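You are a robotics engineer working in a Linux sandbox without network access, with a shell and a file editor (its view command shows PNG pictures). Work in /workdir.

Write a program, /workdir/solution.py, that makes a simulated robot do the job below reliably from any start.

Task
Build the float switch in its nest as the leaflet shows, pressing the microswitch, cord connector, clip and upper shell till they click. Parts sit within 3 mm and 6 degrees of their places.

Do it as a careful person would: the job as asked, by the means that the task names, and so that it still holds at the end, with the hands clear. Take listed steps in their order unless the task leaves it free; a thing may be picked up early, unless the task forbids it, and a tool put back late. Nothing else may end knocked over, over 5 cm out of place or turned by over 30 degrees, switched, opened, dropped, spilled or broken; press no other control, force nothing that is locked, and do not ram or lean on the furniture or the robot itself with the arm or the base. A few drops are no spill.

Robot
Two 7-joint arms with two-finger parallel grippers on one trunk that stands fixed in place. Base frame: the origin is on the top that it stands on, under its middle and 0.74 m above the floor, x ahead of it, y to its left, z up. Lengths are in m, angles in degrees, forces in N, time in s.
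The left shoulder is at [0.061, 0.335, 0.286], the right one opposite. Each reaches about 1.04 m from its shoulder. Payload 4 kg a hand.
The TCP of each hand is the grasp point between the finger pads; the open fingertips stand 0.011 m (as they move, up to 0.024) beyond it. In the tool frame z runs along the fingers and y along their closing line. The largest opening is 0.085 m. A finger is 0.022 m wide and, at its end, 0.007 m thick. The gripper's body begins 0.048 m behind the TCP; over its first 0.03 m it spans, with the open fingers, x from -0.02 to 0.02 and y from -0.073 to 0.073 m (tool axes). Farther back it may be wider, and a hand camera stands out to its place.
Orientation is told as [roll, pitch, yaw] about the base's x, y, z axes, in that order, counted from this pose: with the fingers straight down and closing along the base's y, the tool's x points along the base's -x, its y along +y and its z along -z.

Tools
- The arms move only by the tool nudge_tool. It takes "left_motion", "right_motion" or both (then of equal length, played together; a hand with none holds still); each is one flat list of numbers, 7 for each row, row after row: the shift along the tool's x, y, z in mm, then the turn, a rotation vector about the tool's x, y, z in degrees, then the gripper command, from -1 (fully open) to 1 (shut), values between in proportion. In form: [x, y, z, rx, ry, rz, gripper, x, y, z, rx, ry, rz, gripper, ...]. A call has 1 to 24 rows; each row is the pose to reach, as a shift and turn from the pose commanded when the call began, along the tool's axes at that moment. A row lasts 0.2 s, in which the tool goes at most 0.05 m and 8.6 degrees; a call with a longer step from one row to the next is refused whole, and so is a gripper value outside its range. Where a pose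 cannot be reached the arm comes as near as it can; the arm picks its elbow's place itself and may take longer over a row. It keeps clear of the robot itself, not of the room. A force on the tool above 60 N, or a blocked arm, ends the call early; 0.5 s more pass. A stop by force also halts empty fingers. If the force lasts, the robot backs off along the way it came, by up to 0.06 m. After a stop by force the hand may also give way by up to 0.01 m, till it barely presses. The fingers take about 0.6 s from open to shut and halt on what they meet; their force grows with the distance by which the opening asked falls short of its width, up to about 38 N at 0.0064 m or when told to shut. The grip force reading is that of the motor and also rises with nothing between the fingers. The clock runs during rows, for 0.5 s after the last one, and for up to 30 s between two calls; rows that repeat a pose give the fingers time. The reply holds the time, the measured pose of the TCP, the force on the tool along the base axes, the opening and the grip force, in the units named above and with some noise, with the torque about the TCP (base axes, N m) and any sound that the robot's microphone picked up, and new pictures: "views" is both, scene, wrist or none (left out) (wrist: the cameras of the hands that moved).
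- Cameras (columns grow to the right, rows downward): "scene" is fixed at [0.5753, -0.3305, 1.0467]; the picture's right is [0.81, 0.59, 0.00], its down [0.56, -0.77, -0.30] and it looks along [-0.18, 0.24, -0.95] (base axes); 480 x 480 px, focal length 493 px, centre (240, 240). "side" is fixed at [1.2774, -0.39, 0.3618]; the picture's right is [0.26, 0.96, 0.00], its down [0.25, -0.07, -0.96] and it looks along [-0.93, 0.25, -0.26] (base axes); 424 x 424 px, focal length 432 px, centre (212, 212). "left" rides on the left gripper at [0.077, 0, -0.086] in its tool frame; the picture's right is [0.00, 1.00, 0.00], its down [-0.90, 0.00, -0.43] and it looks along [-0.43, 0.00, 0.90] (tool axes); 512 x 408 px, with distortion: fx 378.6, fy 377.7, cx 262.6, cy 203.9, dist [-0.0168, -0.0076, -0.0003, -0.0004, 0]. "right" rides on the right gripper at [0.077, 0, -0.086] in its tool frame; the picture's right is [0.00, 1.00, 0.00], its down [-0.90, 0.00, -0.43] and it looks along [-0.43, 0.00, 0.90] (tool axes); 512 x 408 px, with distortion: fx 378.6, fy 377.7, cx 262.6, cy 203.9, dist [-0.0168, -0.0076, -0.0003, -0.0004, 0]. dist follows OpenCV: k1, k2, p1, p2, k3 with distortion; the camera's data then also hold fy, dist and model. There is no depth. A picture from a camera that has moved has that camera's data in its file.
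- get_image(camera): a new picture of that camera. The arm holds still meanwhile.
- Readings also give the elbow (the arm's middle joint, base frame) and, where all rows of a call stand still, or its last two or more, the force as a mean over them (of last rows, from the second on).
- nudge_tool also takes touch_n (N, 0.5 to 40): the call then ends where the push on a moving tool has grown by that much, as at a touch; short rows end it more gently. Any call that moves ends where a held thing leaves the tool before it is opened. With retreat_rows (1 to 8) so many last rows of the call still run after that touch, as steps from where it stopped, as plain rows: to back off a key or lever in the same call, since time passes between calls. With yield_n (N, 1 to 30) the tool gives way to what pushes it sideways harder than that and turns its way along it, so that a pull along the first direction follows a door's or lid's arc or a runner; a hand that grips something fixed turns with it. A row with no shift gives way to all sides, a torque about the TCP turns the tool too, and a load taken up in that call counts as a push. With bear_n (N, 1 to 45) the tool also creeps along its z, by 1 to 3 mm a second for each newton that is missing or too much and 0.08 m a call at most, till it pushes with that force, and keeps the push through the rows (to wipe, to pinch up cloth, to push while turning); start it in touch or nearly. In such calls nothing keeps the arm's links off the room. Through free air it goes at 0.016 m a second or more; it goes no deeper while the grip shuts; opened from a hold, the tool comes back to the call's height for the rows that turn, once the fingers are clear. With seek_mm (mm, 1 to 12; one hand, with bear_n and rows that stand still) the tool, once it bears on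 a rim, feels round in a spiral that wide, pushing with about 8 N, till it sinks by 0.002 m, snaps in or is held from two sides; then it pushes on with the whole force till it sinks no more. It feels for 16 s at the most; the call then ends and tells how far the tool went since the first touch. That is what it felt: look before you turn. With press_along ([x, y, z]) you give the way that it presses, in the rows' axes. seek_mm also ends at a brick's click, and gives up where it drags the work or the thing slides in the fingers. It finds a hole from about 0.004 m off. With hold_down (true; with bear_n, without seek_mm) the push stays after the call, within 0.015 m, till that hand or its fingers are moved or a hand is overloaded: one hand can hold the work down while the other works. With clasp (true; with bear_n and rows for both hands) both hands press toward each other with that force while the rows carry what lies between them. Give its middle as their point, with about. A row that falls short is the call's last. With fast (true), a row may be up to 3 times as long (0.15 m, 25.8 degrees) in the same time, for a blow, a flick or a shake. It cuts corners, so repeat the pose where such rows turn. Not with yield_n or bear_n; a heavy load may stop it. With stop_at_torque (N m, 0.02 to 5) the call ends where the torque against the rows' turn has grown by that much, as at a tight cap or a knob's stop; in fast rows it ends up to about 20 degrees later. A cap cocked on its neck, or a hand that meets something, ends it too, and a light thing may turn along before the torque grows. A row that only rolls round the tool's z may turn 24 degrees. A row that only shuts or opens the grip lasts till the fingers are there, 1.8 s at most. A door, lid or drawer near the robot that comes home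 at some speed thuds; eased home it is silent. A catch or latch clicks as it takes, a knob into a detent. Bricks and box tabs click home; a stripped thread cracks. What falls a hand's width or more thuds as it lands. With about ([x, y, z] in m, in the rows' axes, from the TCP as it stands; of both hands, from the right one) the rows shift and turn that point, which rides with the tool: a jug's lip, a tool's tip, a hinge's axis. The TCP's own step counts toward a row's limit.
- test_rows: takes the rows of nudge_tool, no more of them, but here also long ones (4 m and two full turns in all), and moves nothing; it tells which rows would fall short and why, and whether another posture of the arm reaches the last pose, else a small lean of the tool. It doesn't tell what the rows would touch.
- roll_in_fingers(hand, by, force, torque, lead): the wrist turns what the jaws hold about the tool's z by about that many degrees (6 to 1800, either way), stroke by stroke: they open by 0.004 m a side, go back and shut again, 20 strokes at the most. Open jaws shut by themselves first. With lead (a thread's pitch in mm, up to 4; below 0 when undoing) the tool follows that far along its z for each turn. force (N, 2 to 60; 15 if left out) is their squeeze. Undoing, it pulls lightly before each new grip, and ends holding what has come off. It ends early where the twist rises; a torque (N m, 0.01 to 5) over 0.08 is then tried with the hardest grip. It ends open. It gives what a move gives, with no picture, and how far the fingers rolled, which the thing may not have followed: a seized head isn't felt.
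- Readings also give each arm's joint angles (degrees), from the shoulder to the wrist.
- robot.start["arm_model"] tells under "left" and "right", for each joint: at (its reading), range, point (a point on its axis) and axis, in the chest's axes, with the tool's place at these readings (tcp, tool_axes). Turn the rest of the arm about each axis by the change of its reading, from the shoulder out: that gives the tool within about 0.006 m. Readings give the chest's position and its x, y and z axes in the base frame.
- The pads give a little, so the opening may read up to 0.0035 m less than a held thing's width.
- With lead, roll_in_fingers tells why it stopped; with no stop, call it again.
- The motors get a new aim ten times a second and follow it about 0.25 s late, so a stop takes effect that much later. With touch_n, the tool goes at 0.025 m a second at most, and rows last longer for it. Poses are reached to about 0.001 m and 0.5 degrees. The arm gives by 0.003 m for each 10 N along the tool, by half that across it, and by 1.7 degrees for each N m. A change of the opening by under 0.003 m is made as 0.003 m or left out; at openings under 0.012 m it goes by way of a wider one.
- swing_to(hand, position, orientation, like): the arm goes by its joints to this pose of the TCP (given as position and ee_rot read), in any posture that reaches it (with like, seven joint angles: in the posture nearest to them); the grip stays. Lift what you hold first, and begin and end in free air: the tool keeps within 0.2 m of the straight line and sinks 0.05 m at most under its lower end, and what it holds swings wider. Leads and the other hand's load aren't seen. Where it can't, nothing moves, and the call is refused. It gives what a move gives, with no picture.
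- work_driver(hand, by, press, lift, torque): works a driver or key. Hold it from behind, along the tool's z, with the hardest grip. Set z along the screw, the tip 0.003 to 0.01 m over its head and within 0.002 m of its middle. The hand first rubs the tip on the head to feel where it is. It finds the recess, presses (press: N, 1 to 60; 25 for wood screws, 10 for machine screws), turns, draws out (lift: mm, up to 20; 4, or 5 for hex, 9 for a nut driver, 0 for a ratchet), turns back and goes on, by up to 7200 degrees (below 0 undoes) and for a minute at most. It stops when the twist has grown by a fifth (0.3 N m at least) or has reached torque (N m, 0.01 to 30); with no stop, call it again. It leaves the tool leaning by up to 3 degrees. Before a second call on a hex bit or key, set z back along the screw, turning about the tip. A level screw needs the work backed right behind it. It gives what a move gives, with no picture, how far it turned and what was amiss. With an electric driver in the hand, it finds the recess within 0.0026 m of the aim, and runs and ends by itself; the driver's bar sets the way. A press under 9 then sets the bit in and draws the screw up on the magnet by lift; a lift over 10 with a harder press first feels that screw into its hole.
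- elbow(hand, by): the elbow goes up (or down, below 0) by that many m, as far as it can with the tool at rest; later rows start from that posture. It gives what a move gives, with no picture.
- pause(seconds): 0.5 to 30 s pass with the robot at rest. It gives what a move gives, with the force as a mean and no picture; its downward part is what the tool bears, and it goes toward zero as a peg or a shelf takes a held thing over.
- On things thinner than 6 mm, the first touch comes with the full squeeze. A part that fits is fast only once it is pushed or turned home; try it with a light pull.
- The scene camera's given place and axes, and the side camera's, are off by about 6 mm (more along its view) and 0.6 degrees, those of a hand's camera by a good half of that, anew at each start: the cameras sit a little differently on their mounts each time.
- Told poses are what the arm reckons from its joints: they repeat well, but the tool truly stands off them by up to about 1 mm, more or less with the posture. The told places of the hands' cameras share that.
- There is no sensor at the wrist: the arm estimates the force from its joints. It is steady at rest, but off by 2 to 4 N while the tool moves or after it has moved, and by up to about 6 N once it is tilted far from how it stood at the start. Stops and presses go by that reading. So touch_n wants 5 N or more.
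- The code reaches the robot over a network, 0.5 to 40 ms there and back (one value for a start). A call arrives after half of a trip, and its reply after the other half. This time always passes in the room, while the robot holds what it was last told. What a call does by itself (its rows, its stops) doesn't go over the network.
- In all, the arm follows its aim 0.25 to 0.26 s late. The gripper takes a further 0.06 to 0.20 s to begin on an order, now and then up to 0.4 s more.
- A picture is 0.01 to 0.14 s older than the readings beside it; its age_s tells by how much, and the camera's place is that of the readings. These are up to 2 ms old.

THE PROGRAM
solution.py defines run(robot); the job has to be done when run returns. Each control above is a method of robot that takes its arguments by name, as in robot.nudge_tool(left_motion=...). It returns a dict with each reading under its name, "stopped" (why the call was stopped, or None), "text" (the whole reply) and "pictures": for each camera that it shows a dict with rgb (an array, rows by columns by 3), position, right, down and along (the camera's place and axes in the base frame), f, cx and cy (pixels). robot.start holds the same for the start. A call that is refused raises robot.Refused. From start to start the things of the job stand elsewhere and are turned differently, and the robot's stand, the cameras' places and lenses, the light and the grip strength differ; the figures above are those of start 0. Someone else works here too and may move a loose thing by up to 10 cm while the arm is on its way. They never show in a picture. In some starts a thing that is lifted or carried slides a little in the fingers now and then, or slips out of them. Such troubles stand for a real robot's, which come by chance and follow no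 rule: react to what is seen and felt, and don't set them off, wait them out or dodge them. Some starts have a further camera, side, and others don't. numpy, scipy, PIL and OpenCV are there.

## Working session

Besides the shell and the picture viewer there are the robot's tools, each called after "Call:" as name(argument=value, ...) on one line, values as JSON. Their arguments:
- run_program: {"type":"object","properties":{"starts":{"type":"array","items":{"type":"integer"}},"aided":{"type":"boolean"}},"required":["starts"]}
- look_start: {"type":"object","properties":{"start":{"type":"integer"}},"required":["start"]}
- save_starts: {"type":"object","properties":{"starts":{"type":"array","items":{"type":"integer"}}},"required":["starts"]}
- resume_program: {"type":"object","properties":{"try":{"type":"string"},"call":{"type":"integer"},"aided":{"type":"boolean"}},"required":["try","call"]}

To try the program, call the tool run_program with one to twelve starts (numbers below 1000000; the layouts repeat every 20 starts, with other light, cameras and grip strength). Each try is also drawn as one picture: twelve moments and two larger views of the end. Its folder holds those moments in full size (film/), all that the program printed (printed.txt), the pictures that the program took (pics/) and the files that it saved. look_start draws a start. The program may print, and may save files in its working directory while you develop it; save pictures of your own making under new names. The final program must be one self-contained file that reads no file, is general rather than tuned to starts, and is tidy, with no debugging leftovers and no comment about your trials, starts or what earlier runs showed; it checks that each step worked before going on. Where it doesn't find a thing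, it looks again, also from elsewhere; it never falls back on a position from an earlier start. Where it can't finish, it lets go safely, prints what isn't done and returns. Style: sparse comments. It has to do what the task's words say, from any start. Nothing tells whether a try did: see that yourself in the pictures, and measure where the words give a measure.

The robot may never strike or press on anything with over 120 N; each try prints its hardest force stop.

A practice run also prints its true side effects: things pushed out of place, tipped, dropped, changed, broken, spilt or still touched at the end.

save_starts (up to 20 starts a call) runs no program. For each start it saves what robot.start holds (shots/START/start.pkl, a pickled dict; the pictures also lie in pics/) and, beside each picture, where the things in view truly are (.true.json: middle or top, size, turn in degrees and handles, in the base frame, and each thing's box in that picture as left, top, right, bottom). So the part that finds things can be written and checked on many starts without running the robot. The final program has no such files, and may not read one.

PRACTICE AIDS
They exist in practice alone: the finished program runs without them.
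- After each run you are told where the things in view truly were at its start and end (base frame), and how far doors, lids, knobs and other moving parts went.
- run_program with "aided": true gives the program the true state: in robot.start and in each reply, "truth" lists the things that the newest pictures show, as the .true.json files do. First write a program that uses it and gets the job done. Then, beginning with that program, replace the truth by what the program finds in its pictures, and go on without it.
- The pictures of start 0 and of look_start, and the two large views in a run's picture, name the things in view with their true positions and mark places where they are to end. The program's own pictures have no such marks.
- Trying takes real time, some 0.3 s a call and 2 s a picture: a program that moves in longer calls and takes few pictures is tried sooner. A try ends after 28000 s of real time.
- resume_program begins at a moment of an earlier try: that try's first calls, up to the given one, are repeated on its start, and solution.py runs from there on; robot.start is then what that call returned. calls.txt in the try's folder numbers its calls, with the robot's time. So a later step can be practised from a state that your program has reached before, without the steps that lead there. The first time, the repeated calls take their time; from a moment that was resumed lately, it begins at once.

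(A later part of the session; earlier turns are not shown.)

```bash
cd /workdir; cat src/50_cell.py
```

```text
# ---------------------------------------------------------------- the bench and what is on it

NEST = Model(nest_solids())
BOLTS = Model([loft([level(circle(x, y, 5, 6), z) for z in (7, 12)]) for x in (-71, 81) for y in (-41, 41)])
SEAT = shift(z=0.008)
SHEET = Model([box(-215, 215, -3, 300, -1, 0)])
SHEET_SLOPE = 63.2
AHEAD = shift(0.35, -0.15)
LOOKOUTS = ((0, 0), (0.22, 0.08), (-0.22, 0.08), (0.2, -0.2), (-0.2, -0.2), (0, 0.1), (0, -0.15))


def on_bench(pose):
    return lean(pose) < 1.5 and pose[2, 3] < 0.003


class Relief:
    """How high some triangles stand over each millimetre of the bench, with a margin round them."""
    CORNER, SIZE = np.array([-0.5, -1.0]), 1700

    def __init__(self, faces):
        heights, tops = np.zeros((self.SIZE, self.SIZE), np.float32), faces[..., 2].max(1)
        for k in np.argsort(tops):
            cv2.fillConvexPoly(heights, self.cells(faces[k]), float(tops[k]))
        self.heights = cv2.dilate(heights, cv2.getStructuringElement(cv2.MORPH_ELLIPSE, (5, 5)))

    def cells(self, pts):
        return np.clip(np.round((pts[:, :2] - self.CORNER) / MM), 0, self.SIZE - 1).astype(np.int32)

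    def under(self, pts):
        column, row = self.cells(pts).T
        return self.heights[row, column]

    def room(self, pts):
        """The least height of some points over it."""
        return (pts[:, 2] - self.under(pts)).min()


class Cell:
    """The robot, and where the nest, the leaflet and the parts were last seen."""

    def __init__(self, robot):
        self.robot, self.last, self.clicks = robot, robot.start, 0
        self.arms = [Arm(self, 'right'), Arm(self, 'left')]
        self.parts, self.built = leaflet_parts(), []
        self.nest = self.surveyed = self.leaflet = self.scene_fix = self.charts = None

    def call(self, name, **arguments):
        self.last = getattr(self.robot, name)(**arguments)
        trace(self, name, arguments)  # dbg
        self.clicks += sum(line.count('snap') + line.count('click')
                           for line in self.last['text'].splitlines() if line.startswith('heard'))
        return self.last

    def room_gap(self, spheres):
        """Least distance of spheres from the leaflet and the wall behind it."""
        z, radius = spheres[:, 2], spheres[:, 3]
        if self.leaflet is None:
            return (z - radius - 0.24).min()
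        across, depth, _ = apply(inv(self.leaflet), spheres[:, :3]).T
        slope = math.radians(SHEET_SLOPE)
        sheet = np.max([z * math.cos(slope) - depth * math.sin(slope), z - 0.27, np.abs(across) - 0.22], axis=0)
        back = self.nest[:2, 1] * np.sign(self.nest[:2, 1] @ self.leaflet[:2, 1])
        wall = max(self.leaflet[:2, 3] @ back + 0.2, *(arm.chain.foot @ back + 0.11 for arm in self.arms))
        return (np.minimum(sheet, wall - spheres[:, :2] @ back) - radius).min()

    def relief(self, leave):
        """The nest and all parts but one."""
        faces = [NEST.faces(self.nest), BOLTS.faces(self.nest)]
        for part in self.parts:
            if part is not leave and part.pose is not None:
                faces.append(part.model.faces(part.pose))
            elif part is not leave and part.spot is not None:
                drum = loft([level(circle(0, 0, 0.7 * part.radius / MM), z) for z in (0, part.model.high[2] / MM)])
                faces.append(Model([drum]).faces(shift(*part.spot)))
        return Relief(np.vstack(faces))

    def top(self):
        """The height of what is built."""
        return max([NEST.high[2]] + [part.pose[2, 3] + part.model.high[2] for part in self.built])

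    def headroom(self):
        """The height at which the fingers and their load pass over everything."""
        return max(self.top(), 0.029) + 0.025 + 0.025 * any(part.astray for part in self.parts)

    def body(self, viewer=None):
        """Spheres over the robot, but for the arm that holds the camera."""
        spheres = [MAST]
        for arm in self.arms:
            spheres += arm.chain.spheres(arm.joints, arm.width)[:1 if arm is viewer else 3]
        return np.vstack(spheres)

    def covers(self, leave=None):
        """The faces of the nest and of what is built in it."""
        return [NEST.faces(self.nest)] + [part.model.faces(part.pose) for part in self.built if part is not leave]

    def chart(self, view):
        fixed = [] if self.leaflet is None else [SHEET.faces(self.leaflet @ turn(x=SHEET_SLOPE)), *self.covers()]
        return Chart(view, self.body(view.arm) if view.body is None else view.body, fixed)

    def reach(self, arm, poses, opening):
        """A posture for the first of some poses, its cost, and where the other arm is to rest."""
        other = arm.other
        rests = ([other.joints] if other.pose[2, 3] > 0.5 else []) + other.rests()
        for k, rest in enumerate(rests):
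            if other.clearance(rest, others=arm.rests()[0]) > 0.01:
                q, cost = arm.posture(poses, opening, others=rest)
                if q is not None:
                    return q, cost + 0.3 * k, rest
                if cost is None:
                    break
        return None, math.inf, None

    def bring(self, arm, q, rest):
        if np.abs(arm.other.joints - rest)[:6].max() > 2:
            if arm.other.clearance(rest) < 0.01:
                arm.park()
            arm.other.go(rest)
        arm.go(q)
        if not arm.calibrated:
            arm.calibrate()

    def look_at(self, spot, height=0.07, after=None):
        """A hand camera's picture of a place, by the arm that gets there most easily; after a view, from another side."""
        options = []
        for arm in [after.arm] if after else self.arms:
            out = unit(np.r_[spot[:2] - arm.chain.foot, 0])
            for extra, back, tilt in ((0, 0, 0), (0, 0.04, 8), (0.03, 0.07, 20), (0.06, -0.06, -15), (0.08, 0.12, 32)):
                tip = shift(*spot * [1, 1, 0] - back * out + (height + extra) * UP)
                lean_out = twist(np.r_[0, 0, 0, math.radians(tilt) * np.cross(out, UP)])
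                found = []
                for yaw in heading(arm.pose @ DOWN) + (np.arange(90, 271, 45) if after else np.arange(0, 360, 45)):
                    T = tip @ lean_out @ turn(z=yaw) @ DOWN @ shift(0.4 * (height - 0.07), 0, -0.02)
                    q, cost, rest = self.reach(arm, [T], 0.07)
                    if q is not None:
                        travel = np.abs(q - arm.joints).max() / 90 + 0.5 * (arm.other.pose[2, 3] < 0.5)
                        found.append((cost + travel + abs(tilt) / 4, arm, q, rest))
                options += found
                if found:
                    break
        if not options:
            raise Trouble('no hand camera can get there')
        _, arm, q, rest = min(options, key=lambda option: option[0])
        self.bring(arm, q, rest)
        if arm.width < 0.02:
            arm.open(0.06)
        return arm.look()

    def overviews(self):
        """Pictures of the bench: the scene camera's, then a hand camera's from high over one place after another."""
        for arm in self.arms:
            arm.park()
        view = View(self.robot.get_image(camera='scene')['pictures']['scene'])
        view.told, view.body = self.scene_fix @ view.told, self.body()
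        yield view
        for x, y in LOOKOUTS:
            try:
                view = self.look_at(apply(AHEAD if self.nest is None else self.nest, (x, y, 0)), 0.3)
            except Trouble:
                continue
            view.body = self.body(view.arm)
            yield view

    def survey(self):
        """Finds the nest, the leaflet and the parts."""
        for arm in self.arms:
            if arm.pose[2, 3] < 0.35:
                arm.rise(0.36 - arm.pose[2, 3], pace=0.03)
        self.nest = self.leaflet = None
        self.scene_fix, views, charts = np.eye(4), [], []
        for view in self.overviews():
            views.append(view)
            charts.append(self.chart(view))
            if self.nest is None:
                rough, score = charts[-1].nest()
                note('nest', pose_text(rough), score)  # dbg
                if score < 0.62:
                    continue
                self.nest, by_scene = rough, view.arm is None
            leaflet, score, source = best_of((*chart.leaflet(self.nest), chart) for chart in charts)
            note('leaflet', pose_text(leaflet), score)  # dbg
            if score > 0.5:
                self.leaflet = leaflet
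                if self.measure_nest():
                    break
                self.nest = self.leaflet = None
        else:
            raise Trouble('the nest and the leaflet are not to be seen')
        if by_scene:
            self.scene_fix = shift(*(self.nest - rough)[:2, 3])
            views[0].told = self.scene_fix @ views[0].told
        if source is charts[0]:
            self.leaflet = self.scene_fix @ self.leaflet
        self.charts = [self.chart(view) for view in views]
        for part in self.parts:
            spots = sorted((spot for chart in self.charts for spot in chart.spots(part)), key=lambda spot: spot[0])
            part.spot = next((spot for misfit, spot in spots if misfit < 2), None)
            note('spot', part.name, part.spot, [round(m, 1) for m, _ in spots[:3]])  # dbg

    def measure_nest(self):
        """Takes a close look at the nest; tells whether it is there."""
        view, found = self.look_at(self.nest[:3, 3], 0.1), []
        for way in (0, 180):
            T = search(view, NEST, [self.nest @ turn(z=way + a) for a in range(-6, 7, 2)], 0.03)
            found.append(refine(view, NEST, T, 0.015, (4, 4, 1, 0.1, 0.1, 2), yaws=range(-4, 5, 2)))
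        self.nest, share = best_of(found)
        self.surveyed = self.nest
        note('nest', pose_text(self.nest), share, [round(s, 2) for _, s in found])  # dbg
        return share > 0.45

    def home(self, part):
        """Where a part belongs, going by the built part that it sits in."""
        shell, cage, home = self.parts[0], self.parts[3], self.nest @ SEAT @ part.place
        base = cage if part.name in ('striker', 'steel ball', 'clip') else shell
        return home if part is base else upright(base.pose @ inv(base.place) @ part.place, home[2, 3])

    def in_place(self, part, pose):
        """Whether a pose is a part's place, or just above it."""
        off = min((inv(self.home(part)) @ pose @ turn(z=a) for a in part.turns), key=lambda T: abs(heading(T)))
        square = part.round or np.linalg.norm(rotvec(off)) < 4.5
        return square and np.linalg.norm(off[:2, 3]) < 0.0024 and -0.002 < off[2, 3] < 0.0035

    def update(self, view):
        """Measures the nest again, and the shell and the cage, which have some play."""
        load = view.arm.load
        hand = [load.part.model.faces(view.tool @ load.pose)] if load else []
        sigma, others = (1.5, 1.5, 0.7, 0.05, 0.05, 0.5), self.covers()[1:] + hand
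        near = fit([view], NEST, self.nest, sigma, others=others)
        afresh = refine(view, NEST, self.surveyed, 0.006, sigma, others, yaws=(-1, 0, 1))
        nest, share = afresh if afresh[1] > near[1] + 0.03 else near
        text = 'nest moved %s %.2f' % (pose_text(inv(self.nest) @ nest), share)  # dbg
        moved = upright(nest, nest[2, 3]) @ inv(self.nest) if share > 0.45 else np.eye(4)
        self.nest = moved @ self.nest
        for part in self.built:
            part.pose = moved @ part.pose
        for k, part in enumerate(self.built):
            if part.name in ('lower shell', 'ball cage'):
                T, share = fit([view], part.model, part.pose, (0.7, 0.7, 0.1, 0.05, 0.05, 0.7),
                               others=self.covers(part) + hand, spreads=(2, 1.5, 1, 0.8))
                text += ' / %s %s %.2f' % (part.name, pose_text(inv(self.home(part)) @ T), share)  # dbg
                if share > 0.42:
                    moved = upright(T, part.pose[2, 3]) @ inv(part.pose)
                    for later in self.built[k:]:
                        later.pose = moved @ later.pose
        note(text)  # dbg

    def track(self, view, part, reach):
        """Measures a part again that should be where it was."""
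        T, share = refine(view, part.model, part.pose, reach, FLAT if on_bench(part.pose) else (2, 2, 0.7, 1, 1, 3))
        note('track', pose_text(T), share)  # dbg
        if share < 0.7 * part.least:
            part.astray |= part.misses > 0
            part.misses += 1
            raise Trouble(f'the {part.name} is no longer there')
        part.pose = frame(part.pose[:3, :3], T[:3, 3]) if part.round else T

    def recognise(self, view, chart, part, spot):
        """The pose of a part that stands on the bench within 2 cm of a spot, or None."""
        yaws = [0] if part.round else range(0, 360 // len(part.turns), 8)
        found = []
        for _, T in ranked(matches(view, part.model, [shift(*spot[:2]) @ turn(z=yaw) for yaw in yaws], 0.02)):
            if len(found) < 4 and all(abs(wrap(heading(T) - heading(tried))) > 20 for tried, _ in found):
                found.append(refine(view, part.model, T, 0.006, FLAT, yaws=(0, -4, 4)))
        T, share = best_of(found)
        misfit = chart.mismatch(part, apply(T, part.model.middle))
        note('recognise', part.name, share, pose_text(T), 'colour', misfit)  # dbg
        return None if share < part.least or misfit > 9 else shift(*T[:3, 3]) if part.round else T

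    def places(self, part):
        """Where to look for a part: where it was, then wherever a fresh overview shows something like it."""
        if part.spot is not None:
            yield part.spot
        for limit in (2.5, 6):
            for view in self.overviews():
                yield from [spot for misfit, spot in self.chart(view).spots(part)[:3] if misfit < limit]
            part.astray = True
            yield self.nest[:3, 3]

    def find(self, part):
        """Measures where a part lies, and the parts that stand close by."""
        part.pose = None
        for spot in self.places(part):
            view = self.look_at(spot, 0.1 if part.astray else 0.07)
            chart = self.chart(view)
            if part.astray:
                poses = [self.recognise_astray(view, part)]
            else:
                poses = (self.recognise(view, chart, part, s) for s in [s for _, s in chart.spots(part)[:2]] + [spot])
            part.pose = next((T for T in poses if T is not None), None)
            if part.pose is not None:
                part.spot = apply(part.pose, part.model.middle) * [1, 1, 0]
                for other in self.parts:
                    if other is not part and other not in self.built:
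                        self.notice(view, chart, other, part)
                return
        part.steps += 3
        raise Trouble(f'the {part.name} is nowhere to be seen')

    def notice(self, view, chart, other, part):
        for misfit, spot in chart.spots(other)[:1]:
            if misfit < 3 and part.radius < np.linalg.norm(spot - part.spot) < part.radius + other.radius + 0.04:
                T = self.recognise(view, chart, other, spot)
                if T is not None and np.linalg.norm(T[:3, 3] - part.spot) > part.radius:
                    other.pose, other.spot = T, T[:3, 3]

    def guesses(self, view, chart, part, relief):
        """Ways in which a part may lie on the bench or the nest, going by one picture; the likeliest first."""
        over_nest = apply(self.nest, [(x * MM, y * MM, 0) for x in range(-75, 90, 40) for y in (-40, 0, 40)])
        over_nest[:, 2] = 0.7 * relief.under(over_nest)
        spots = [spot for _, spot in chart.spots(part)[:3]] + list(over_nest[view.inside(view.project(over_nest), 20)])
        hits = [hit for spot in spots for hit in matches(view, part.model, [shift(*spot) @ T for T in part.lies()], 0.025)]
        note('guesses', part.name, [round(s, 2) for s, _ in ranked(hits)[:8]])  # dbg
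        return part.distinct(ranked(hit for hit in hits if hit[0] > 1.5), 16, 25)

    def judge(self, views, bench, part, T, trust):
        """A pose with its score and with the share of its edges that two views show, each times the trust in it."""
        middle = apply(T, part.model.middle)
        score, share = agreement(views, part.model, T, self.covers())
        misfit = part.mismatch(surface_colour(views[0], part.model, T, self.covers()) - bench)
        if any(other is not part and other.spot is not None and np.linalg.norm((middle - other.spot)[:2]) < other.radius + 0.004
               for other in self.parts):
            trust *= 0.7
        note('   judge', 'score', score, 'share', share, 'colour', misfit, trust, (middle / MM).round(1), 'yaw', heading(T), 'lean', lean(T)) if VERBOSE else 0  # dbg
        trust *= misfit < 25 and apply(T, part.model.vertices)[:, 2].min() > -0.004
        return T, score * trust, share * trust

    def recognise_astray(self, view, part):
        """The pose of a part that may lie anyhow, from a picture and a second one from another side; or None."""
        chart, model, relief = self.chart(view), part.model, self.relief(part)
        known = [(NEST, self.nest)] + [(other.model, other.pose) for other in self.built]
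        sifted = [sift(view, part, chart.bench, known)]
        guesses = self.guesses(sifted[0], chart, part, relief)
        if not guesses:
            return None
        views, found = [view, self.look_at(apply(guesses[0], model.middle), 0.1, after=view)], [(None, 0, 0)]
        for T in guesses:
            ray = apply(T, model.middle) - view.pose[:3, 3]
            T = shift(*-ray * apply(T, model.vertices)[:, 2].min() / ray[2]) @ T
            if not relief.under(apply(T, [model.middle]))[0]:
                T, _ = refine(view, model, T, 0.003, FLAT, self.covers(), yaws=(0, -4, 4))
                T, _ = fit(views, model, T, FLAT, shift(*T[:3, 3]), self.covers())
                found.append(self.judge(views, chart.bench, part, T, 1.0))
        sifted.append(sift(views[1], part, chart.bench, known))
        tried = []
        for middle in (apply(T, model.middle) for T in guesses):
            if best_of(found)[2] < 0.5 and len(tried) < 2 and all(np.linalg.norm(middle - p) > 0.02 for p in tried):
                tried.append(middle)
                for T in tumble(sifted, part, middle):
                    T, _ = fit(views, model, T, (2, 2, 2) + (0.01 if part.round else 5,) * 3,
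                               shift(*apply(T, model.middle)), self.covers())
                    propped = relief.under(apply(T, model.vertices)).any()
                    found.append(self.judge(views, chart.bench, part, T, 0.9 if propped else 0.7))
        T, score, share = best_of(found)
        note('astray', part.name, 'score', score, 'share', share, *([] if T is None else [(apply(T, model.middle) / MM).round(1), 'yaw', heading(T), 'lean', lean(T)]), truth_world(part))  # dbg
        if share < 0.9 * part.least:
            return None
        if part.flip is None:
            return shift(*T[:3, 3]) if part.round else T
        note('print', [print_shows(v, S) for S in (T, T @ part.flip) for v in views])  # dbg
        return max((T, T @ part.flip),
                   key=lambda S: 0.02 * S[:3, 2] @ part.top + part.printed * sum(print_shows(v, S) for v in views))
```

```bash
cd /workdir; cat src/60_build.py; cat tools/dbg.py; cat tools/off.py; cat tools/build.py
```

```text
# ---------------------------------------------------------------- handling

# The fingers come down a stand's z and close along its y. Lie is how the part is to be set down; None means fitted.
Grip = collections.namedtuple('Grip', 'pose stand width top height limit tilt lie')
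Grasp = collections.namedtuple('Grasp', 'cost arm posture rest grip hold opening')
TILTS = sorted(itertools.product(range(-32, 33, 8), range(-18, 19, 6)), key=lambda t: abs(t[0]) + 2.5 * abs(t[1]))
SEATED = 0.0035
WIDEST = 0.07
STEPS = 16


class Load:
    """A part in the fingers, with its pose in the tool."""

    def __init__(self, part, grip, pose):
        self.part, self.width, self.lie, self.pose, self.skew = part, grip.width, grip.lie, pose, np.eye(4)
        self.pads, self.picked, self.landings = shift(z=tip_reach(grip.width) - 0.004), grip.pose, 0

    def measure(self, view, guesses, others=()):
        """The pose as a picture alone has it, and the share of the edges found."""
        sigma = (2, 0.3, 2, 0.3, 0.1 if self.part.round else 5, 0.7)
        T, share = best_of(fit([view], self.part.model, view.tool @ T, sigma, view.tool @ self.pads, others) for T in guesses)
        return inv(view.tool) @ T, share

    def follow(self, view, others):
        """Measures it again, with the skew of the first such measurement taken out; tells whether it has slid."""
        model, was = self.part.model, self.skew @ self.pose
        _, kept = fit([view], model, view.tool @ was, (0.1,) * 6, others=others, spreads=(1, 1))
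        swung = [view.tool @ self.pads @ turn(y=a) @ inv(self.pads) @ was for a in ([0] if self.part.round else range(-32, 33, 4))]
        guess = search(view, model, swung, 0.008, others, level=False)
        now, share = self.measure(view, [was, inv(view.tool) @ guess], others)
        moved = np.percentile(np.abs(np.r_[0, Edges(view, model, view.tool @ was, 0).moved(view.tool @ now)]), 90)
        note('in hand', pose_text(inv(was) @ now), 'kept', kept, 'free', share, 'px', moved, view.arm.width)  # dbg
        slid = share > max(kept / 0.75, 0.3) and moved > 1.2
        if slid:
            note('SLID', pose_text(inv(was) @ now), 'kept', kept, 'free', share, 'px', moved, truth_text(view.arm.cell, self.part))  # dbg
            self.pose = inv(self.skew) @ now
        return slid


def stand_in(part, across, up):
    """A frame under a part's middle with y and z along two directions in it, and the part's width and height there."""
    R = frame(np.array([np.cross(across, up), across, up]).T)
    pts = apply(inv(R), part.model.vertices)
    low, high = pts.min(0), pts.max(0)
    return R @ shift(*(low + high)[:2] / 2, low[2]), *(high - low)[1:]


def grips(part, pose):
    """Groups of grips on a part, the best group first."""
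    poses = [pose @ turn(z=spin) for spin in (part.turns if part.round else [0])]
    usual, sky = (shift(part.grip_x), part.width, part.model.high[2]), pose[2, :3]
    if on_bench(pose):
        yield [Grip(T, *usual, part.grip_z, part.grip_limit, (0, 0), None) for T in poses]
    if lean(pose) < 45:
        for tilt in TILTS:
            yield [Grip(T, *usual, 0.004, part.grip_limit, tilt, np.eye(4)) for T in poses]
        ways = [] if part.round else [(axis, UP) for axis in np.eye(3)[:2]]
    else:
        axis = np.cross(sky, UP) if lean(pose) < 150 else np.cross(sky, [0, 1, 0] if part.radius < 0.035 else [1, 0, 0])
        ways = [(unit(axis), sky), (np.cross(unit(axis), sky), sky)]
        stand, width, top = stand_in(part, *ways[0])
        for by in (lean(pose) if lean(pose) < 100 else lean(pose) - 90) - np.array([0, 12, 24]):
            yield [Grip(pose, stand, width, top, 0.001, top / 2, (tilt, 0), inv(stand @ turn(y=by)))
                   for tilt in range(0, 61, 6) if abs(by - tilt) <= 60 and width < WIDEST]
    for tilt in TILTS:
        stands = [stand_in(part, *way) for way in ways]
        yield [Grip(pose, stand, width, top, 0.001, top - 0.003, tilt, inv(stand)) for stand, width, top in stands if width < WIDEST]


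class Builder:
    """Takes up the parts and fits them, one after the other."""

    def __init__(self, robot):
        self.cell, self.shunned = Cell(robot), []

    def holds(self, grip, relief):
        """The tool's poses in a grip's stand that keep the hand off everything else, with an opening and a cost."""
        reach, stand = tip_reach(grip.width), grip.pose @ grip.stand
        for flip in (0, 180):
            # From over its narrow end, a shell hides the nest from the camera.
            blind = flip and grip.width > 0.05
            for spare, along in ((0.016, 0), (0.008, 0), (0.008, -0.004), (0.008, 0.004)):
                hold = shift(along, 0, grip.height) @ turn(x=grip.tilt[1], y=grip.tilt[0]) @ turn(z=flip) @ DOWN @ shift(z=-reach)
                hand = np.vstack([finger_points(grip.width), finger_points(grip.width + spare), HAND_POINTS])
                hold = shift(z=max(0, 0.001 - relief.room(apply(stand @ hold, hand)))) @ hold
                pads = apply(hold, [(x, s * grip.width / 2, reach) for s in SIDES for x in (-0.006, 0.006)])
                if pads[:, 2].reshape(2, 2).min(1).max() <= grip.limit:
                    yield hold, grip.width + spare, 0.5 * (spare < 0.016) + 0.5 * (along != 0) + 3 * blind
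                    break

    def grasps(self, part, group, relief):
        cell = self.cell
        for grip in group:
            for (hold, opening, cost), arm in itertools.product(self.holds(grip, relief), cell.arms):
                q, strain, rest = cell.reach(arm, self.column(grip.pose @ grip.stand @ hold), opening)
                if q is None:
                    continue
                cost += strain + np.abs(q - arm.joints).max() / 200
                if grip.lie is None:
                    cost += min([end[0] for end in self.deliveries(arm, part, inv(grip.stand @ hold), q)], default=math.inf)
                else:
                    set_down = grip.lie @ grip.stand @ hold
                    tips, hand = (apply(set_down, pts)[:, 2].min() for pts in (finger_points(grip.width), HAND_POINTS))
                    cost += math.inf if hand < tips + 0.004 else abs(lean(set_down @ DOWN) - lean(hold @ DOWN)) / 30
                if cost < math.inf:
                    yield Grasp(cost, arm, q, rest, grip, hold, opening)

    def deliveries(self, arm, part, held, start):
        """Ways to bring a held part over its place: cost, posture, the other arm's rest and the part's pose in the tool."""
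        for held in (held, held @ turn(z=180))[:len(part.turns)]:
            q, cost, rest = self.cell.reach(arm, self.column(self.cell.home(part) @ inv(held)), part.width + 0.01)
            if q is not None:
                yield cost + np.abs(q - start).max() / 200, q, rest, held

    def column(self, T):
        """A pose of the tool with the one above it from which it is approached."""
        return [shift(z=max(self.cell.headroom() + 0.035 - T[2, 3], 0.03)) @ T, T]

    def choose_grasp(self, part):
        """The best grasp; after each miss, the next best."""
        relief = self.cell.relief(part)
        grasps = (grasp for group in grips(part, part.pose)
                  for grasp in sorted(self.grasps(part, group, relief), key=lambda grasp: grasp.cost))
        options = list(itertools.islice(grasps, part.misses + 1))
        if not options:
            part.lose(part.spot)
            raise Trouble(f'no hand can get at the {part.name}')
        return options[-1]

    def pick(self, part):
        """Lifts a part from where it was found; gives the arm."""
        cell = self.cell
        _, arm, posture, rest, grip, hold, opening = self.choose_grasp(part)
        note('grasp', grip.tilt, grip.lie is None, arm.side, 'width', grip.width, 'lie', None if grip.lie is None else lean(grip.lie))  # dbg
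        part.pose = grip.pose
        cell.bring(arm, posture, rest)
        arm.open(opening)
        cell.track(arm.look(), part, 0.006)
        above = grip.top + 0.006 - apply(hold, finger_points(opening))[:, 2].min()
        arm.approach(part.pose @ grip.stand @ shift(z=above) @ hold)
        cell.track(arm.look(), part, 0.003)
        free = arm.play([part.pose @ grip.stand @ hold], 0.002, touch_n=7)
        if free:
            arm.open(0)
        if not free or abs(arm.width - grip.width) > (0.0035 if grip.lie is None else 0.0075):
            arm.open(opening)
            part.lose(part.spot)
            part.misses += 1
            raise Trouble(f'the fingers did not close on the {part.name}')
        view = arm.look()
        middle = grip.stand @ shift(z=grip.top / 2)
        centred = inv(view.tool) @ part.pose @ middle
        centred[1, 3] = 0
        sigma = (1, 0.5, 0.2, 0.5 + abs(grip.tilt[1]) / 2, 0.5, 0.1 if part.round else 3)
        T, share = fit([view], part.model, view.tool @ centred @ inv(middle), sigma, view.tool @ centred, cell.covers())
        load = arm.load = Load(part, grip._replace(width=arm.width), inv(view.tool) @ T)
        load.skew = load.measure(view, [load.pose], cell.covers())[0] @ inv(load.pose)
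        note('gripped', pose_text(T), share, 'width', arm.width, 'in hand', pose_text(grip.stand @ hold @ load.pose))  # dbg
        part.pose = part.spot = None
        arm.rise_clear()
        part.astray, part.misses = False, part.misses * (grip.lie is None)
        self.watch(arm)
        return arm

    def watch(self, arm):
        """Looks whether a part that is to be fitted has slid in the fingers."""
        if arm.load.lie is None:
            arm.load.follow(arm.look(), self.cell.covers())

    def free_places(self, part, relief):
        """Spots of clear bench round the nest."""
        cell = self.cell
        for chart in cell.charts:
            odd, seen = chart.band(chart.odd, 0, part.radius + 0.02)
            for spot in chart.pts[::12, ::12][((odd[..., 0] < 0.01) & (seen > 0.98))[::12, ::12]] * [1, 1, 0]:
                around = level(np.vstack([circle(*spot[:2], r) for r in np.linspace(0.01, part.radius + 0.025, 5)]), 0)
                if (np.linalg.norm(spot - cell.nest[:3, 3]) < 0.3 and not relief.under(around).any()
                        and all(np.linalg.norm(spot - bad) > 0.06 for bad in self.shunned)):
                    yield spot

    def resting_place(self, arm):
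        """A pose on the bench from which the held part can be taken well, and the way there."""
        cell, load, part = self.cell, arm.load, arm.load.part
        relief = cell.relief(part)
        lies = [part.model.resting(T) for T in (np.eye(4) if load.lie is None else load.lie, load.picked)]
        spots = sorted(self.free_places(part, relief),
                       key=lambda p: np.linalg.norm(p - arm.pose[:3, 3]) + np.linalg.norm(p - cell.nest[:3, 3]) / 2)
        for lie, limit, spot, yaw in itertools.product(lies, (1.5, 4, math.inf), spots[:120], (0, 180, 90, 270)):
            pose = shift(*spot) @ turn(z=heading(cell.nest) + yaw) @ lie
            q, cost, rest = cell.reach(arm, self.column(pose @ inv(load.pose)), load.width + 0.01)
            if cost < limit and relief.room(apply(pose @ inv(load.pose), HAND_POINTS)) > 0:
                if limit > 4 or any(g.cost + cost < limit + 1 for g in self.grasps(part, next(grips(part, pose)), relief)):
                    return pose, q, rest
        raise Trouble(f'no room for the {part.name}')

    def set_down(self, arm):
        """Puts the held part on the bench."""
        cell, load, part = self.cell, arm.load, arm.load.part
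        pose, q, rest = self.resting_place(arm)
        note('set down at', pose_text(pose))  # dbg
        spot = apply(pose, part.model.middle) * [1, 1, 0]
        cell.bring(arm, q, rest)
        self.watch(arm)
        self.shunned.append(spot)
        load.landings += 1
        tips = max(0, -apply(pose @ inv(load.pose), finger_points(load.width))[:, 2].min())
        arm.approach(shift(z=tips + 0.012) @ pose @ inv(load.pose))
        self.watch(arm)
        arm.feel(*(shift(z=z) @ pose @ inv(load.pose) for z in (tips + 0.006, -0.002)))
        early = (arm.pose @ load.pose - pose)[2, 3] > tips + 0.005
        if early and load.landings < 2:
            raise Trouble(f'something lies under the {part.name}')
        self.shunned.pop()
        arm.open(load.width + 0.012)
        part.spot, part.top, part.astray = spot, pose[:3, 2], early or load.lie is not None

    def proud(self, part, pose):
        """How far the highest corner of a part's foot stands above its place."""
        (x0, y0, _), (x1, y1, _) = part.model.low, part.model.high
        return apply(pose, level(oblong(x0, x1, y0, y1) * 0.9, 0))[:, 2].max() - self.cell.home(part)[2, 3]

    def insert(self, arm):
        """Lowers the held part into its place and lets go of it there."""
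        cell, load, part = self.cell, arm.load, arm.load.part
        options = list(self.deliveries(arm, part, load.pose, arm.joints))
        if not options:
            raise Trouble(f'the {part.name} is held the wrong way for the nest')
        _, q, rest, load.pose = min(options, key=lambda option: option[0])
        cell.bring(arm, q, rest)
        above = cell.top() + 0.003 - cell.home(part)[2, 3]
        depth = 0.0075 if part.round else -0.002 if part.press is None else -0.0005
        for dx, dy in ((0, 0), (0, 0), (0.7, 0), (-0.7, 0), (0, 0.7), (0, -0.7), (1.4, 0), (-1.4, 0)):
            for look in range(4):
                view = arm.look()
                slid = load.follow(view, cell.covers())
                cell.update(view)
                goal = cell.home(part) @ shift(dx * MM, dy * MM)
                note('hover error', pose_text(inv(goal) @ view.tool @ load.pose))  # dbg
                arm.approach(goal @ shift(part.entry, 0, above) @ inv(load.pose))
                if look and not slid:
                    break
            way, clicks = [(part.entry, 0.005), (0, 0.0025)] * bool(part.entry) + [(0, depth)], cell.clicks
            arm.feel(*(goal @ shift(x, 0, z) @ inv(load.pose) for x, z in way))
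            self.watch(arm)
            proud = self.proud(part, arm.pose @ load.pose)
            note('down', pose_text(inv(goal) @ arm.pose @ load.pose), arm.read('contact_force'), 'proud', proud / MM)  # dbg
            part.loose &= cell.clicks == clicks
            if proud < SEATED + max(depth, 0) or cell.clicks > clicks:
                break
            arm.rise(above - proud + 0.005)
        else:
            part.misses += 1
            raise Trouble(f'the {part.name} does not go in')
        arm.open(load.width + 0.007)
        part.pose = cell.home(part)
        cell.built.append(part)
        arm.rise(0.035)
        self.inspect(arm, part)

    def sits(self, view, part):
        cell = self.cell
        cell.update(view)
        T, share = fit([view], part.model, part.pose, (1.5, 1.5, 1.5, 2, 2, 2), others=cell.covers(part))
        note('built', part.name, pose_text(inv(cell.home(part)) @ T), share, truth_text(cell, part))  # dbg
        return share > (0.3 if part.round else 0.42) and cell.in_place(part, T)

    def inspect(self, arm, part):
        """Checks that a part sits in its place, if need be from a second side."""
        cell, view = self.cell, arm.look()
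        if not self.sits(view, part) and not self.sits(cell.look_at(part.pose[:3, 3], cell.top() + 0.04, after=view), part):
            cell.built.remove(part)
            part.lose(part.pose[:3, 3])
            raise Trouble(f'the {part.name} does not sit in its place')

    def press(self, arm, part):
        """Pushes a part down with the shut fingertips, harder and harder, till it clicks."""
        cell, clicks = self.cell, self.cell.clicks
        arm.open(0)
        tool = upright(arm.pose @ DOWN) @ DOWN
        tool[:3, 3] = apply(part.pose, part.press) + tip_reach(0) * UP
        # The arm gives outward under load. The slant cancels that and keeps the loose parts from being jerked about.
        way = -UP - 0.35 * unit(np.r_[tool[:2, 3] - arm.chain.foot, 0]) - 0.1 * cell.nest[:3, 0]
        arm.approach(shift(*-0.007 * way) @ tool)
        idle = arm.read('contact_force')[2]
        with contextlib.suppress(Trouble):
            arm.feel(shift(*0.004 * way) @ tool)
            note('press touch', pose_text(inv(tool) @ arm.pose), arm.read('contact_force'))  # dbg
            for depth in np.arange(0.01, 0.05, 0.003):
                if cell.clicks > clicks or arm.read('contact_force')[2] - idle > 50:
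                    break
                arm.play([shift(*depth * way) @ tool], 0.003)
                note('push', depth, arm.read('contact_force'), pose_text(inv(tool) @ arm.pose))  # dbg
        part.loose = cell.clicks == clicks
        arm.play([shift(*-0.004 * way) @ tool], 0.005)
        arm.rise(0.03)
        arm.open(0.06)
        if part.loose:
            self.take_out(arm, part)
        else:  # dbg
            self.sits(arm.look(), part)  # dbg

    def take_out(self, arm, part):
        """Puts a part that does not click back on the bench; one that could be upside down is taken to be so."""
        self.inspect(arm, part)
        self.cell.built.remove(part)
        part.spot, part.astray = part.pose[:3, 3] * [1, 1, 0], True
        if part.flip is not None:
            part.pose = part.pose @ part.flip
        note('TROUBLE no click', part.name)  # dbg
        self.set_down(self.pick(part))

    def step(self, part):
        """Takes a part one step toward being fitted, from whatever state things are in."""
        cell = self.cell
        holder = next((arm for arm in cell.arms if arm.load), None)
        if holder:
            self.set_down(holder)
        elif part in cell.built:
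            view = cell.look_at(part.pose[:3, 3], cell.top() + 0.04)
            self.inspect(view.arm, part)
            self.press(view.arm, part)
        else:
            cell.find(part)
            if cell.in_place(part, part.pose):
                part.pose, part.astray = cell.home(part), False
                cell.built.append(part)
                return
            arm = self.pick(part)
            if arm.load.lie is not None:
                return self.set_down(arm)
            self.insert(arm)
            if part.loose:
                self.press(arm, part)

    def undone(self):
        return [part for part in self.cell.parts if part.loose or part not in self.cell.built]

    def attempt(self, action, *arguments):
        try:
            action(*arguments)
            return True
        except (Trouble, self.cell.robot.Refused) as trouble:
            note('TROUBLE', trouble, self.cell.last['time'], len(self.cell.robot.log))  # dbg
            print(f'Trouble: {trouble}')
            return False

    def let_go(self, arm):
        """Lowers what the hand holds till it touches, and opens."""
        arm.feel(shift(z=0.01 - arm.pose[2, 3]) @ arm.aim)
        arm.open(arm.load.width + 0.012)

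    def withdraw(self):
        for arm in self.cell.arms:
            if arm.load and not self.attempt(self.set_down, arm) and arm.load:
                self.attempt(self.let_go, arm)
        for arm in sorted(self.cell.arms, key=lambda arm: arm.pose[2, 3]):
            self.attempt(arm.park)

    def run(self):
        if self.attempt(self.cell.survey) or self.attempt(self.cell.survey):
            while self.undone() and (part := self.undone()[0]).steps < STEPS:
                note('=====', part.name, self.cell.last['time'], len(self.cell.robot.log))  # dbg
                part.steps += 1
                self.attempt(self.step, part)
        self.withdraw()
        if self.undone():
            print('Not done:', ', '.join(part.name for part in self.undone()))
        else:
            print('The float switch is built.')
            note('ALL DONE')  # dbg


def run(robot):
    Builder(robot).run()




import pickle, time as _time
np.set_printoptions(precision=4, suppress=True, linewidth=170)
def note(*a):
    line = ' '.join(str(round(float(x), 3) if isinstance(x, (float, np.floating)) else x) for x in a)
    with open('notes.txt', 'a') as f: f.write(line + '\n')
    if line.startswith(('TROUBLE no click', 'END')): print(line[:110], flush=True)
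def pose_text(T):
    return '(%.1f %.1f %.1f | %.1f %.1f %.1f)' % (*T[:3, 3] * 1000, *Rotation.from_matrix(T[:3, :3]).as_euler('xyz', degrees=True))
_TRUTH = {}
VERBOSE = False
def truth_text(cell, p):
    t = _TRUTH.get(p.name.replace('clip', 'cage clip'))
    if not t: return ''
    c = apply(inv(cell.nest @ SEAT), t['centre']) * 1000
    return 'TRUE c(%.1f %.1f %.1f) yaw %.0f tilt %s z %s' % (*c, wrap(t['yaw'] - heading(cell.nest)), t['tilt'], t['foot_top_z'])
def truth_world(p):
    t = _TRUTH.get(p.name.replace('clip', 'cage clip'))
    return '' if not t else 'TRUE c(%.1f %.1f %.1f) yaw %s tilt %s z %s' % (*np.multiply(t['centre'], 1000), t['yaw'], t['tilt'], t['foot_top_z'])
_KEYS = ('hardest press', 'stops so far', 'time', 'left_', 'right_', 'left joints', 'right joints', 'chest', 'picture', 'truth')
def trace(cell, name, a):
    extra = [l for l in cell.last['text'].split('\n') if l and not l.startswith(_KEYS)]
    if extra: note('   [%s t=%.1f]' % (name, cell.last['time']), ' / '.join(extra)[:400])
_run = run
_CASES = []
_astray = Cell.recognise_astray
def _spy_astray(cell, view, part):
    case = dict(part=part.name, first=len(cell.robot.log) - 1, nest=cell.nest, leaflet=cell.leaflet, side=view.arm.side,
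                parts={p.name: (p.pose, p.spot) for p in cell.parts}, built=[p.name for p in cell.built], mount=view.arm.mount)
    t0 = _time.process_time()
    T = _astray(cell, view, part)
    case.update(second=len(cell.robot.log) - 1, found=T, truth=_TRUTH.get(part.name.replace('clip', 'cage clip')))
    note('astray took', _time.process_time() - t0, 'views', case['first'], case['second'])
    _CASES.append(case)
    return T
Cell.recognise_astray = _spy_astray
REPLAY = None
class _Spy:
    def __init__(s, robot):
        s.r = robot; s.start = robot.start; s.Refused = robot.Refused; s.log = []; s.old = []
        if REPLAY:
            import glob
            s.start, old = pickle.load(open(glob.glob('/workdir/runs/' + REPLAY[0])[0] + '/log.pkl', 'rb'))
            s.old = old[:REPLAY[1]]
    def __getattr__(s, k):
        def f(**a):
            if len(s.log) < len(s.old):
                k0, a0, o = s.old[len(s.log)]
                if k0 != k: raise SystemExit('replay diverged at %d: %s / %s' % (len(s.log), k0, k))
                if len(s.log) == len(s.old) - 1: note('>>>>> LIVE')
            else:
                o = getattr(s.r, k)(**a)
            for t in o.get('truth', []) or []: _TRUTH[t['name']] = t
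            s.log.append((k, a, o))
            return o
        return f
def run(robot):
    spy = _Spy(robot); t0 = _time.time()
    try:
        _run(spy)
    finally:
        note('END sim time', max([o.get('time', 0) for _, _, o in spy.log] + [0]), 'calls', len(spy.log), 'real', round(_time.time() - t0))
        pickle.dump(_CASES, open('cases.pkl', 'wb'))
        pickle.dump((dict(spy.start), spy.log), open('log.pkl', 'wb'))
# offline harness for the astray cases of a run
import sys,pickle,glob,time,os
sys.path.insert(0,'/workdir/tools')
from mont import mont
src=''.join(open(f).read() for f in sorted(glob.glob('/workdir/src/*.py')))
exec(compile(src,'src','exec'))
exec('def draw'+open('/workdir/tools/lib.py').read().split('def draw')[1])
np.set_printoptions(precision=3,suppress=True,linewidth=170)
def note(*a): print('     ',*[round(float(x),3) if isinstance(x,(float,np.floating)) else x for x in a]) if VERBOSE else None
VERBOSE=True
def pose_text(T): return '(%.1f %.1f %.1f | %.1f %.1f %.1f)' % (*T[:3, 3] * 1000, *Rotation.from_matrix(T[:3, :3]).as_euler('xyz', degrees=True))
def truth_world(p): return ''
def truth_text(c,p): return ''
def trace(*a): pass
class Rob:
    class Refused(Exception): pass
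def rundir(n): return glob.glob('/workdir/runs/%s*'%n)[0]
def setup(start,log,case):
    r=Rob(); r.start=start; r.log=[]; b=Builder(r); cell=b.cell
    cell.nest,cell.leaflet=case['nest'],case['leaflet']
    for p in cell.parts: p.pose,p.spot=case['parts'][p.name]
    cell.built=[p for n in case['built'] for p in cell.parts if p.name==n]
    arm=next(a for a in cell.arms if a.side==case['side']); arm.mount=case['mount']
    def view(i):
        cell.last=next(o for _,_,o in log[i::-1] if 'left_width' in o)
        return View(log[i][2]['pictures'][arm.side],arm)
    second=view(case['second']); first=view(case['first'])
    cell.look_at=lambda *a,**k: second
    return b,cell,next(p for p in cell.parts if p.name==case['part']),first,second
def cases(n):
    d=rundir(n); start,log=pickle.load(open(d+'/log.pkl','rb'))
    for c in pickle.load(open(d+'/cases.pkl','rb')): yield c,setup(start,log,c)
def sheet(ims,path='/workdir/view/a.png',n=4,size=300):
    ims=[cv2.resize(i,(size,size),interpolation=cv2.INTER_AREA) for i in ims]
    while len(ims)%n: ims.append(np.zeros((size,size,3),np.uint8))
    cv2.imwrite(path,np.vstack([np.hstack(ims[i:i+n]) for i in range(0,len(ims),n)]))
import glob,sys,re
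src=''.join(open(f).read() for f in sorted(glob.glob('/workdir/src/*.py')))
if 'final' in sys.argv:
    src=''.join(l for l in src.splitlines(True) if not l.rstrip().endswith('# dbg'))
else:
    src+=open('/workdir/tools/dbg.py').read()
    for f in sys.argv[1:]: src+=open(f).read()
compile(src,'solution.py','exec')
open('/workdir/solution.py','w').write(src); print(len(src.splitlines()),'lines')
```

```bash
cd /workdir; cat runs/030_start40/notes.txt | head -60; cat tools/t_scene.py; python3 tools/t_scene.py 030_start40; ls runs/030_start40 runs/030_start40/pics
```

```text
nest (446.0 -106.1 0.0 | 0.0 0.0 0.0) 0.91
leaflet (834.0 -290.1 0.0 | 0.0 0.0 -140.0) 0.477
mount left [ 0.3938  1.008  -0.357 ] [-0.3173  0.1721 -0.0104] 0.768
mount left [ 0.4538  1.1434 -0.2243] [-0.2563  0.1519  0.0133] 0.774
mount left [ 0.4542  1.3763 -0.2351] [-0.1462  0.1576  0.0349] 0.772
mount left [0.5074 1.591  0.1724] [-0.0683  0.1304  0.0426] 0.75
leaflet (834.0 -290.1 0.0 | 0.0 0.0 -140.0) 0.477
leaflet (834.0 -290.1 0.0 | 0.0 0.0 -140.0) 0.477
leaflet (834.0 -290.1 0.0 | 0.0 0.0 -140.0) 0.477
mount right [-1.6812  2.9038  2.1238] [-0.2344  0.0646 -0.1592] 0.798
mount right [-1.651   3.0179  2.2371] [-0.1727  0.0618 -0.1245] 0.779
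mount right [-1.5137  3.2676  2.9085] [-0.1007  0.0009 -0.0902] 0.77
mount right [-1.5795  3.2494  2.5029] [-0.0748  0.0282 -0.1243] 0.779
leaflet (834.0 -290.1 0.0 | 0.0 0.0 -140.0) 0.477
leaflet (834.0 -290.1 0.0 | 0.0 0.0 -140.0) 0.477
leaflet (834.0 -290.1 0.0 | 0.0 0.0 -140.0) 0.477
leaflet (834.0 -290.1 0.0 | 0.0 0.0 -140.0) 0.477
TROUBLE the nest and the leaflet are not to be seen 59.4 42
nest (446.0 -106.1 0.0 | 0.0 0.0 0.0) 0.91
leaflet (834.0 -290.1 0.0 | 0.0 0.0 -140.0) 0.477
leaflet (834.0 -290.1 0.0 | 0.0 0.0 -140.0) 0.477
leaflet (834.0 -290.1 0.0 | 0.0 0.0 -140.0) 0.477
leaflet (834.0 -290.1 0.0 | 0.0 0.0 -140.0) 0.477
leaflet (834.0 -290.1 0.0 | 0.0 0.0 -140.0) 0.477
leaflet (834.0 -290.1 0.0 | 0.0 0.0 -140.0) 0.477
leaflet (834.0 -290.1 0.0 | 0.0 0.0 -140.0) 0.477
leaflet (834.0 -290.1 0.0 | 0.0 0.0 -140.0) 0.477
TROUBLE the nest and the leaflet are not to be seen 104.9 66
END sim time 110.7 calls 67 real 114
exec(open('/workdir/tools/off.py').read())
ims=[]
for run in sys.argv[1:]:
    start,log=pickle.load(open(rundir(run)+'/log.pkl','rb'))
    r=Rob(); r.start=start; r.log=[]; cell=Cell(r)
    i=next(i for i,(k,a,o) in enumerate(log) if k=='get_image' and a['camera']=='scene')
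    cell.last=next(o for _,_,o in log[i::-1] if 'left_width' in o)
    v=View(log[i][2]['pictures']['scene']); v.body=cell.body()
    ch=cell.chart(v); T,s=ch.nest(); L,sl=ch.leaflet(T)
    print(run,v.pose[:3,3],pose_text(T),round(s,2),pose_text(L),round(sl,2),ch.bench)
    m=v.covered(v.body); im=v.rgb[...,::-1].copy(); im[m>0]=im[m>0]*0.5+[0,0,100]
    c=np.clip(ch.colour[...,0]*255+128,0,255)*ch.known
    ims+=[im.astype(np.uint8),cv2.cvtColor(c.astype(np.uint8),cv2.COLOR_GRAY2BGR)]
sheet(ims,n=4,size=380)
030_start40 [ 0.695 -0.321  1.016] (446.0 -106.1 0.0 | 0.0 0.0 0.0) 0.91 (834.0 -290.1 0.0 | 0.0 0.0 -140.0) 0.48 [ 4.739  0.031 -0.219]
runs/030_start40:
calls.txt
cases.pkl
film
film.png
log.pkl
notes.txt
pics
printed.txt
solution.py

runs/030_start40/pics:
000_left.json
000_left.png
000_right.json
000_right.png
000_scene.json
000_scene.png
000_side.json
000_side.png
006_scene.json
006_scene.png
009_left.json
009_left.png
012_left.json
012_left.png
014_left.json
014_left.png
016_left.json
016_left.png
017_left.json
017_left.png
020_left.json
020_left.png
025_left.json
025_left.png
030_right.json
030_right.png
033_right.json
033_right.png
035_right.json
035_right.png
037_right.json
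037_right.png
038_right.json
038_right.png
044_right.json
044_right.png
048_right.json
048_right.png
051_right.json
051_right.png
055_scene.json
055_scene.png
057_left.json
057_left.png
060_left.json
060_left.png
065_left.json
065_left.png
069_right.json
069_right.png
075_right.json
075_right.png
079_right.json
079_right.png
082_right.json
082_right.png
```

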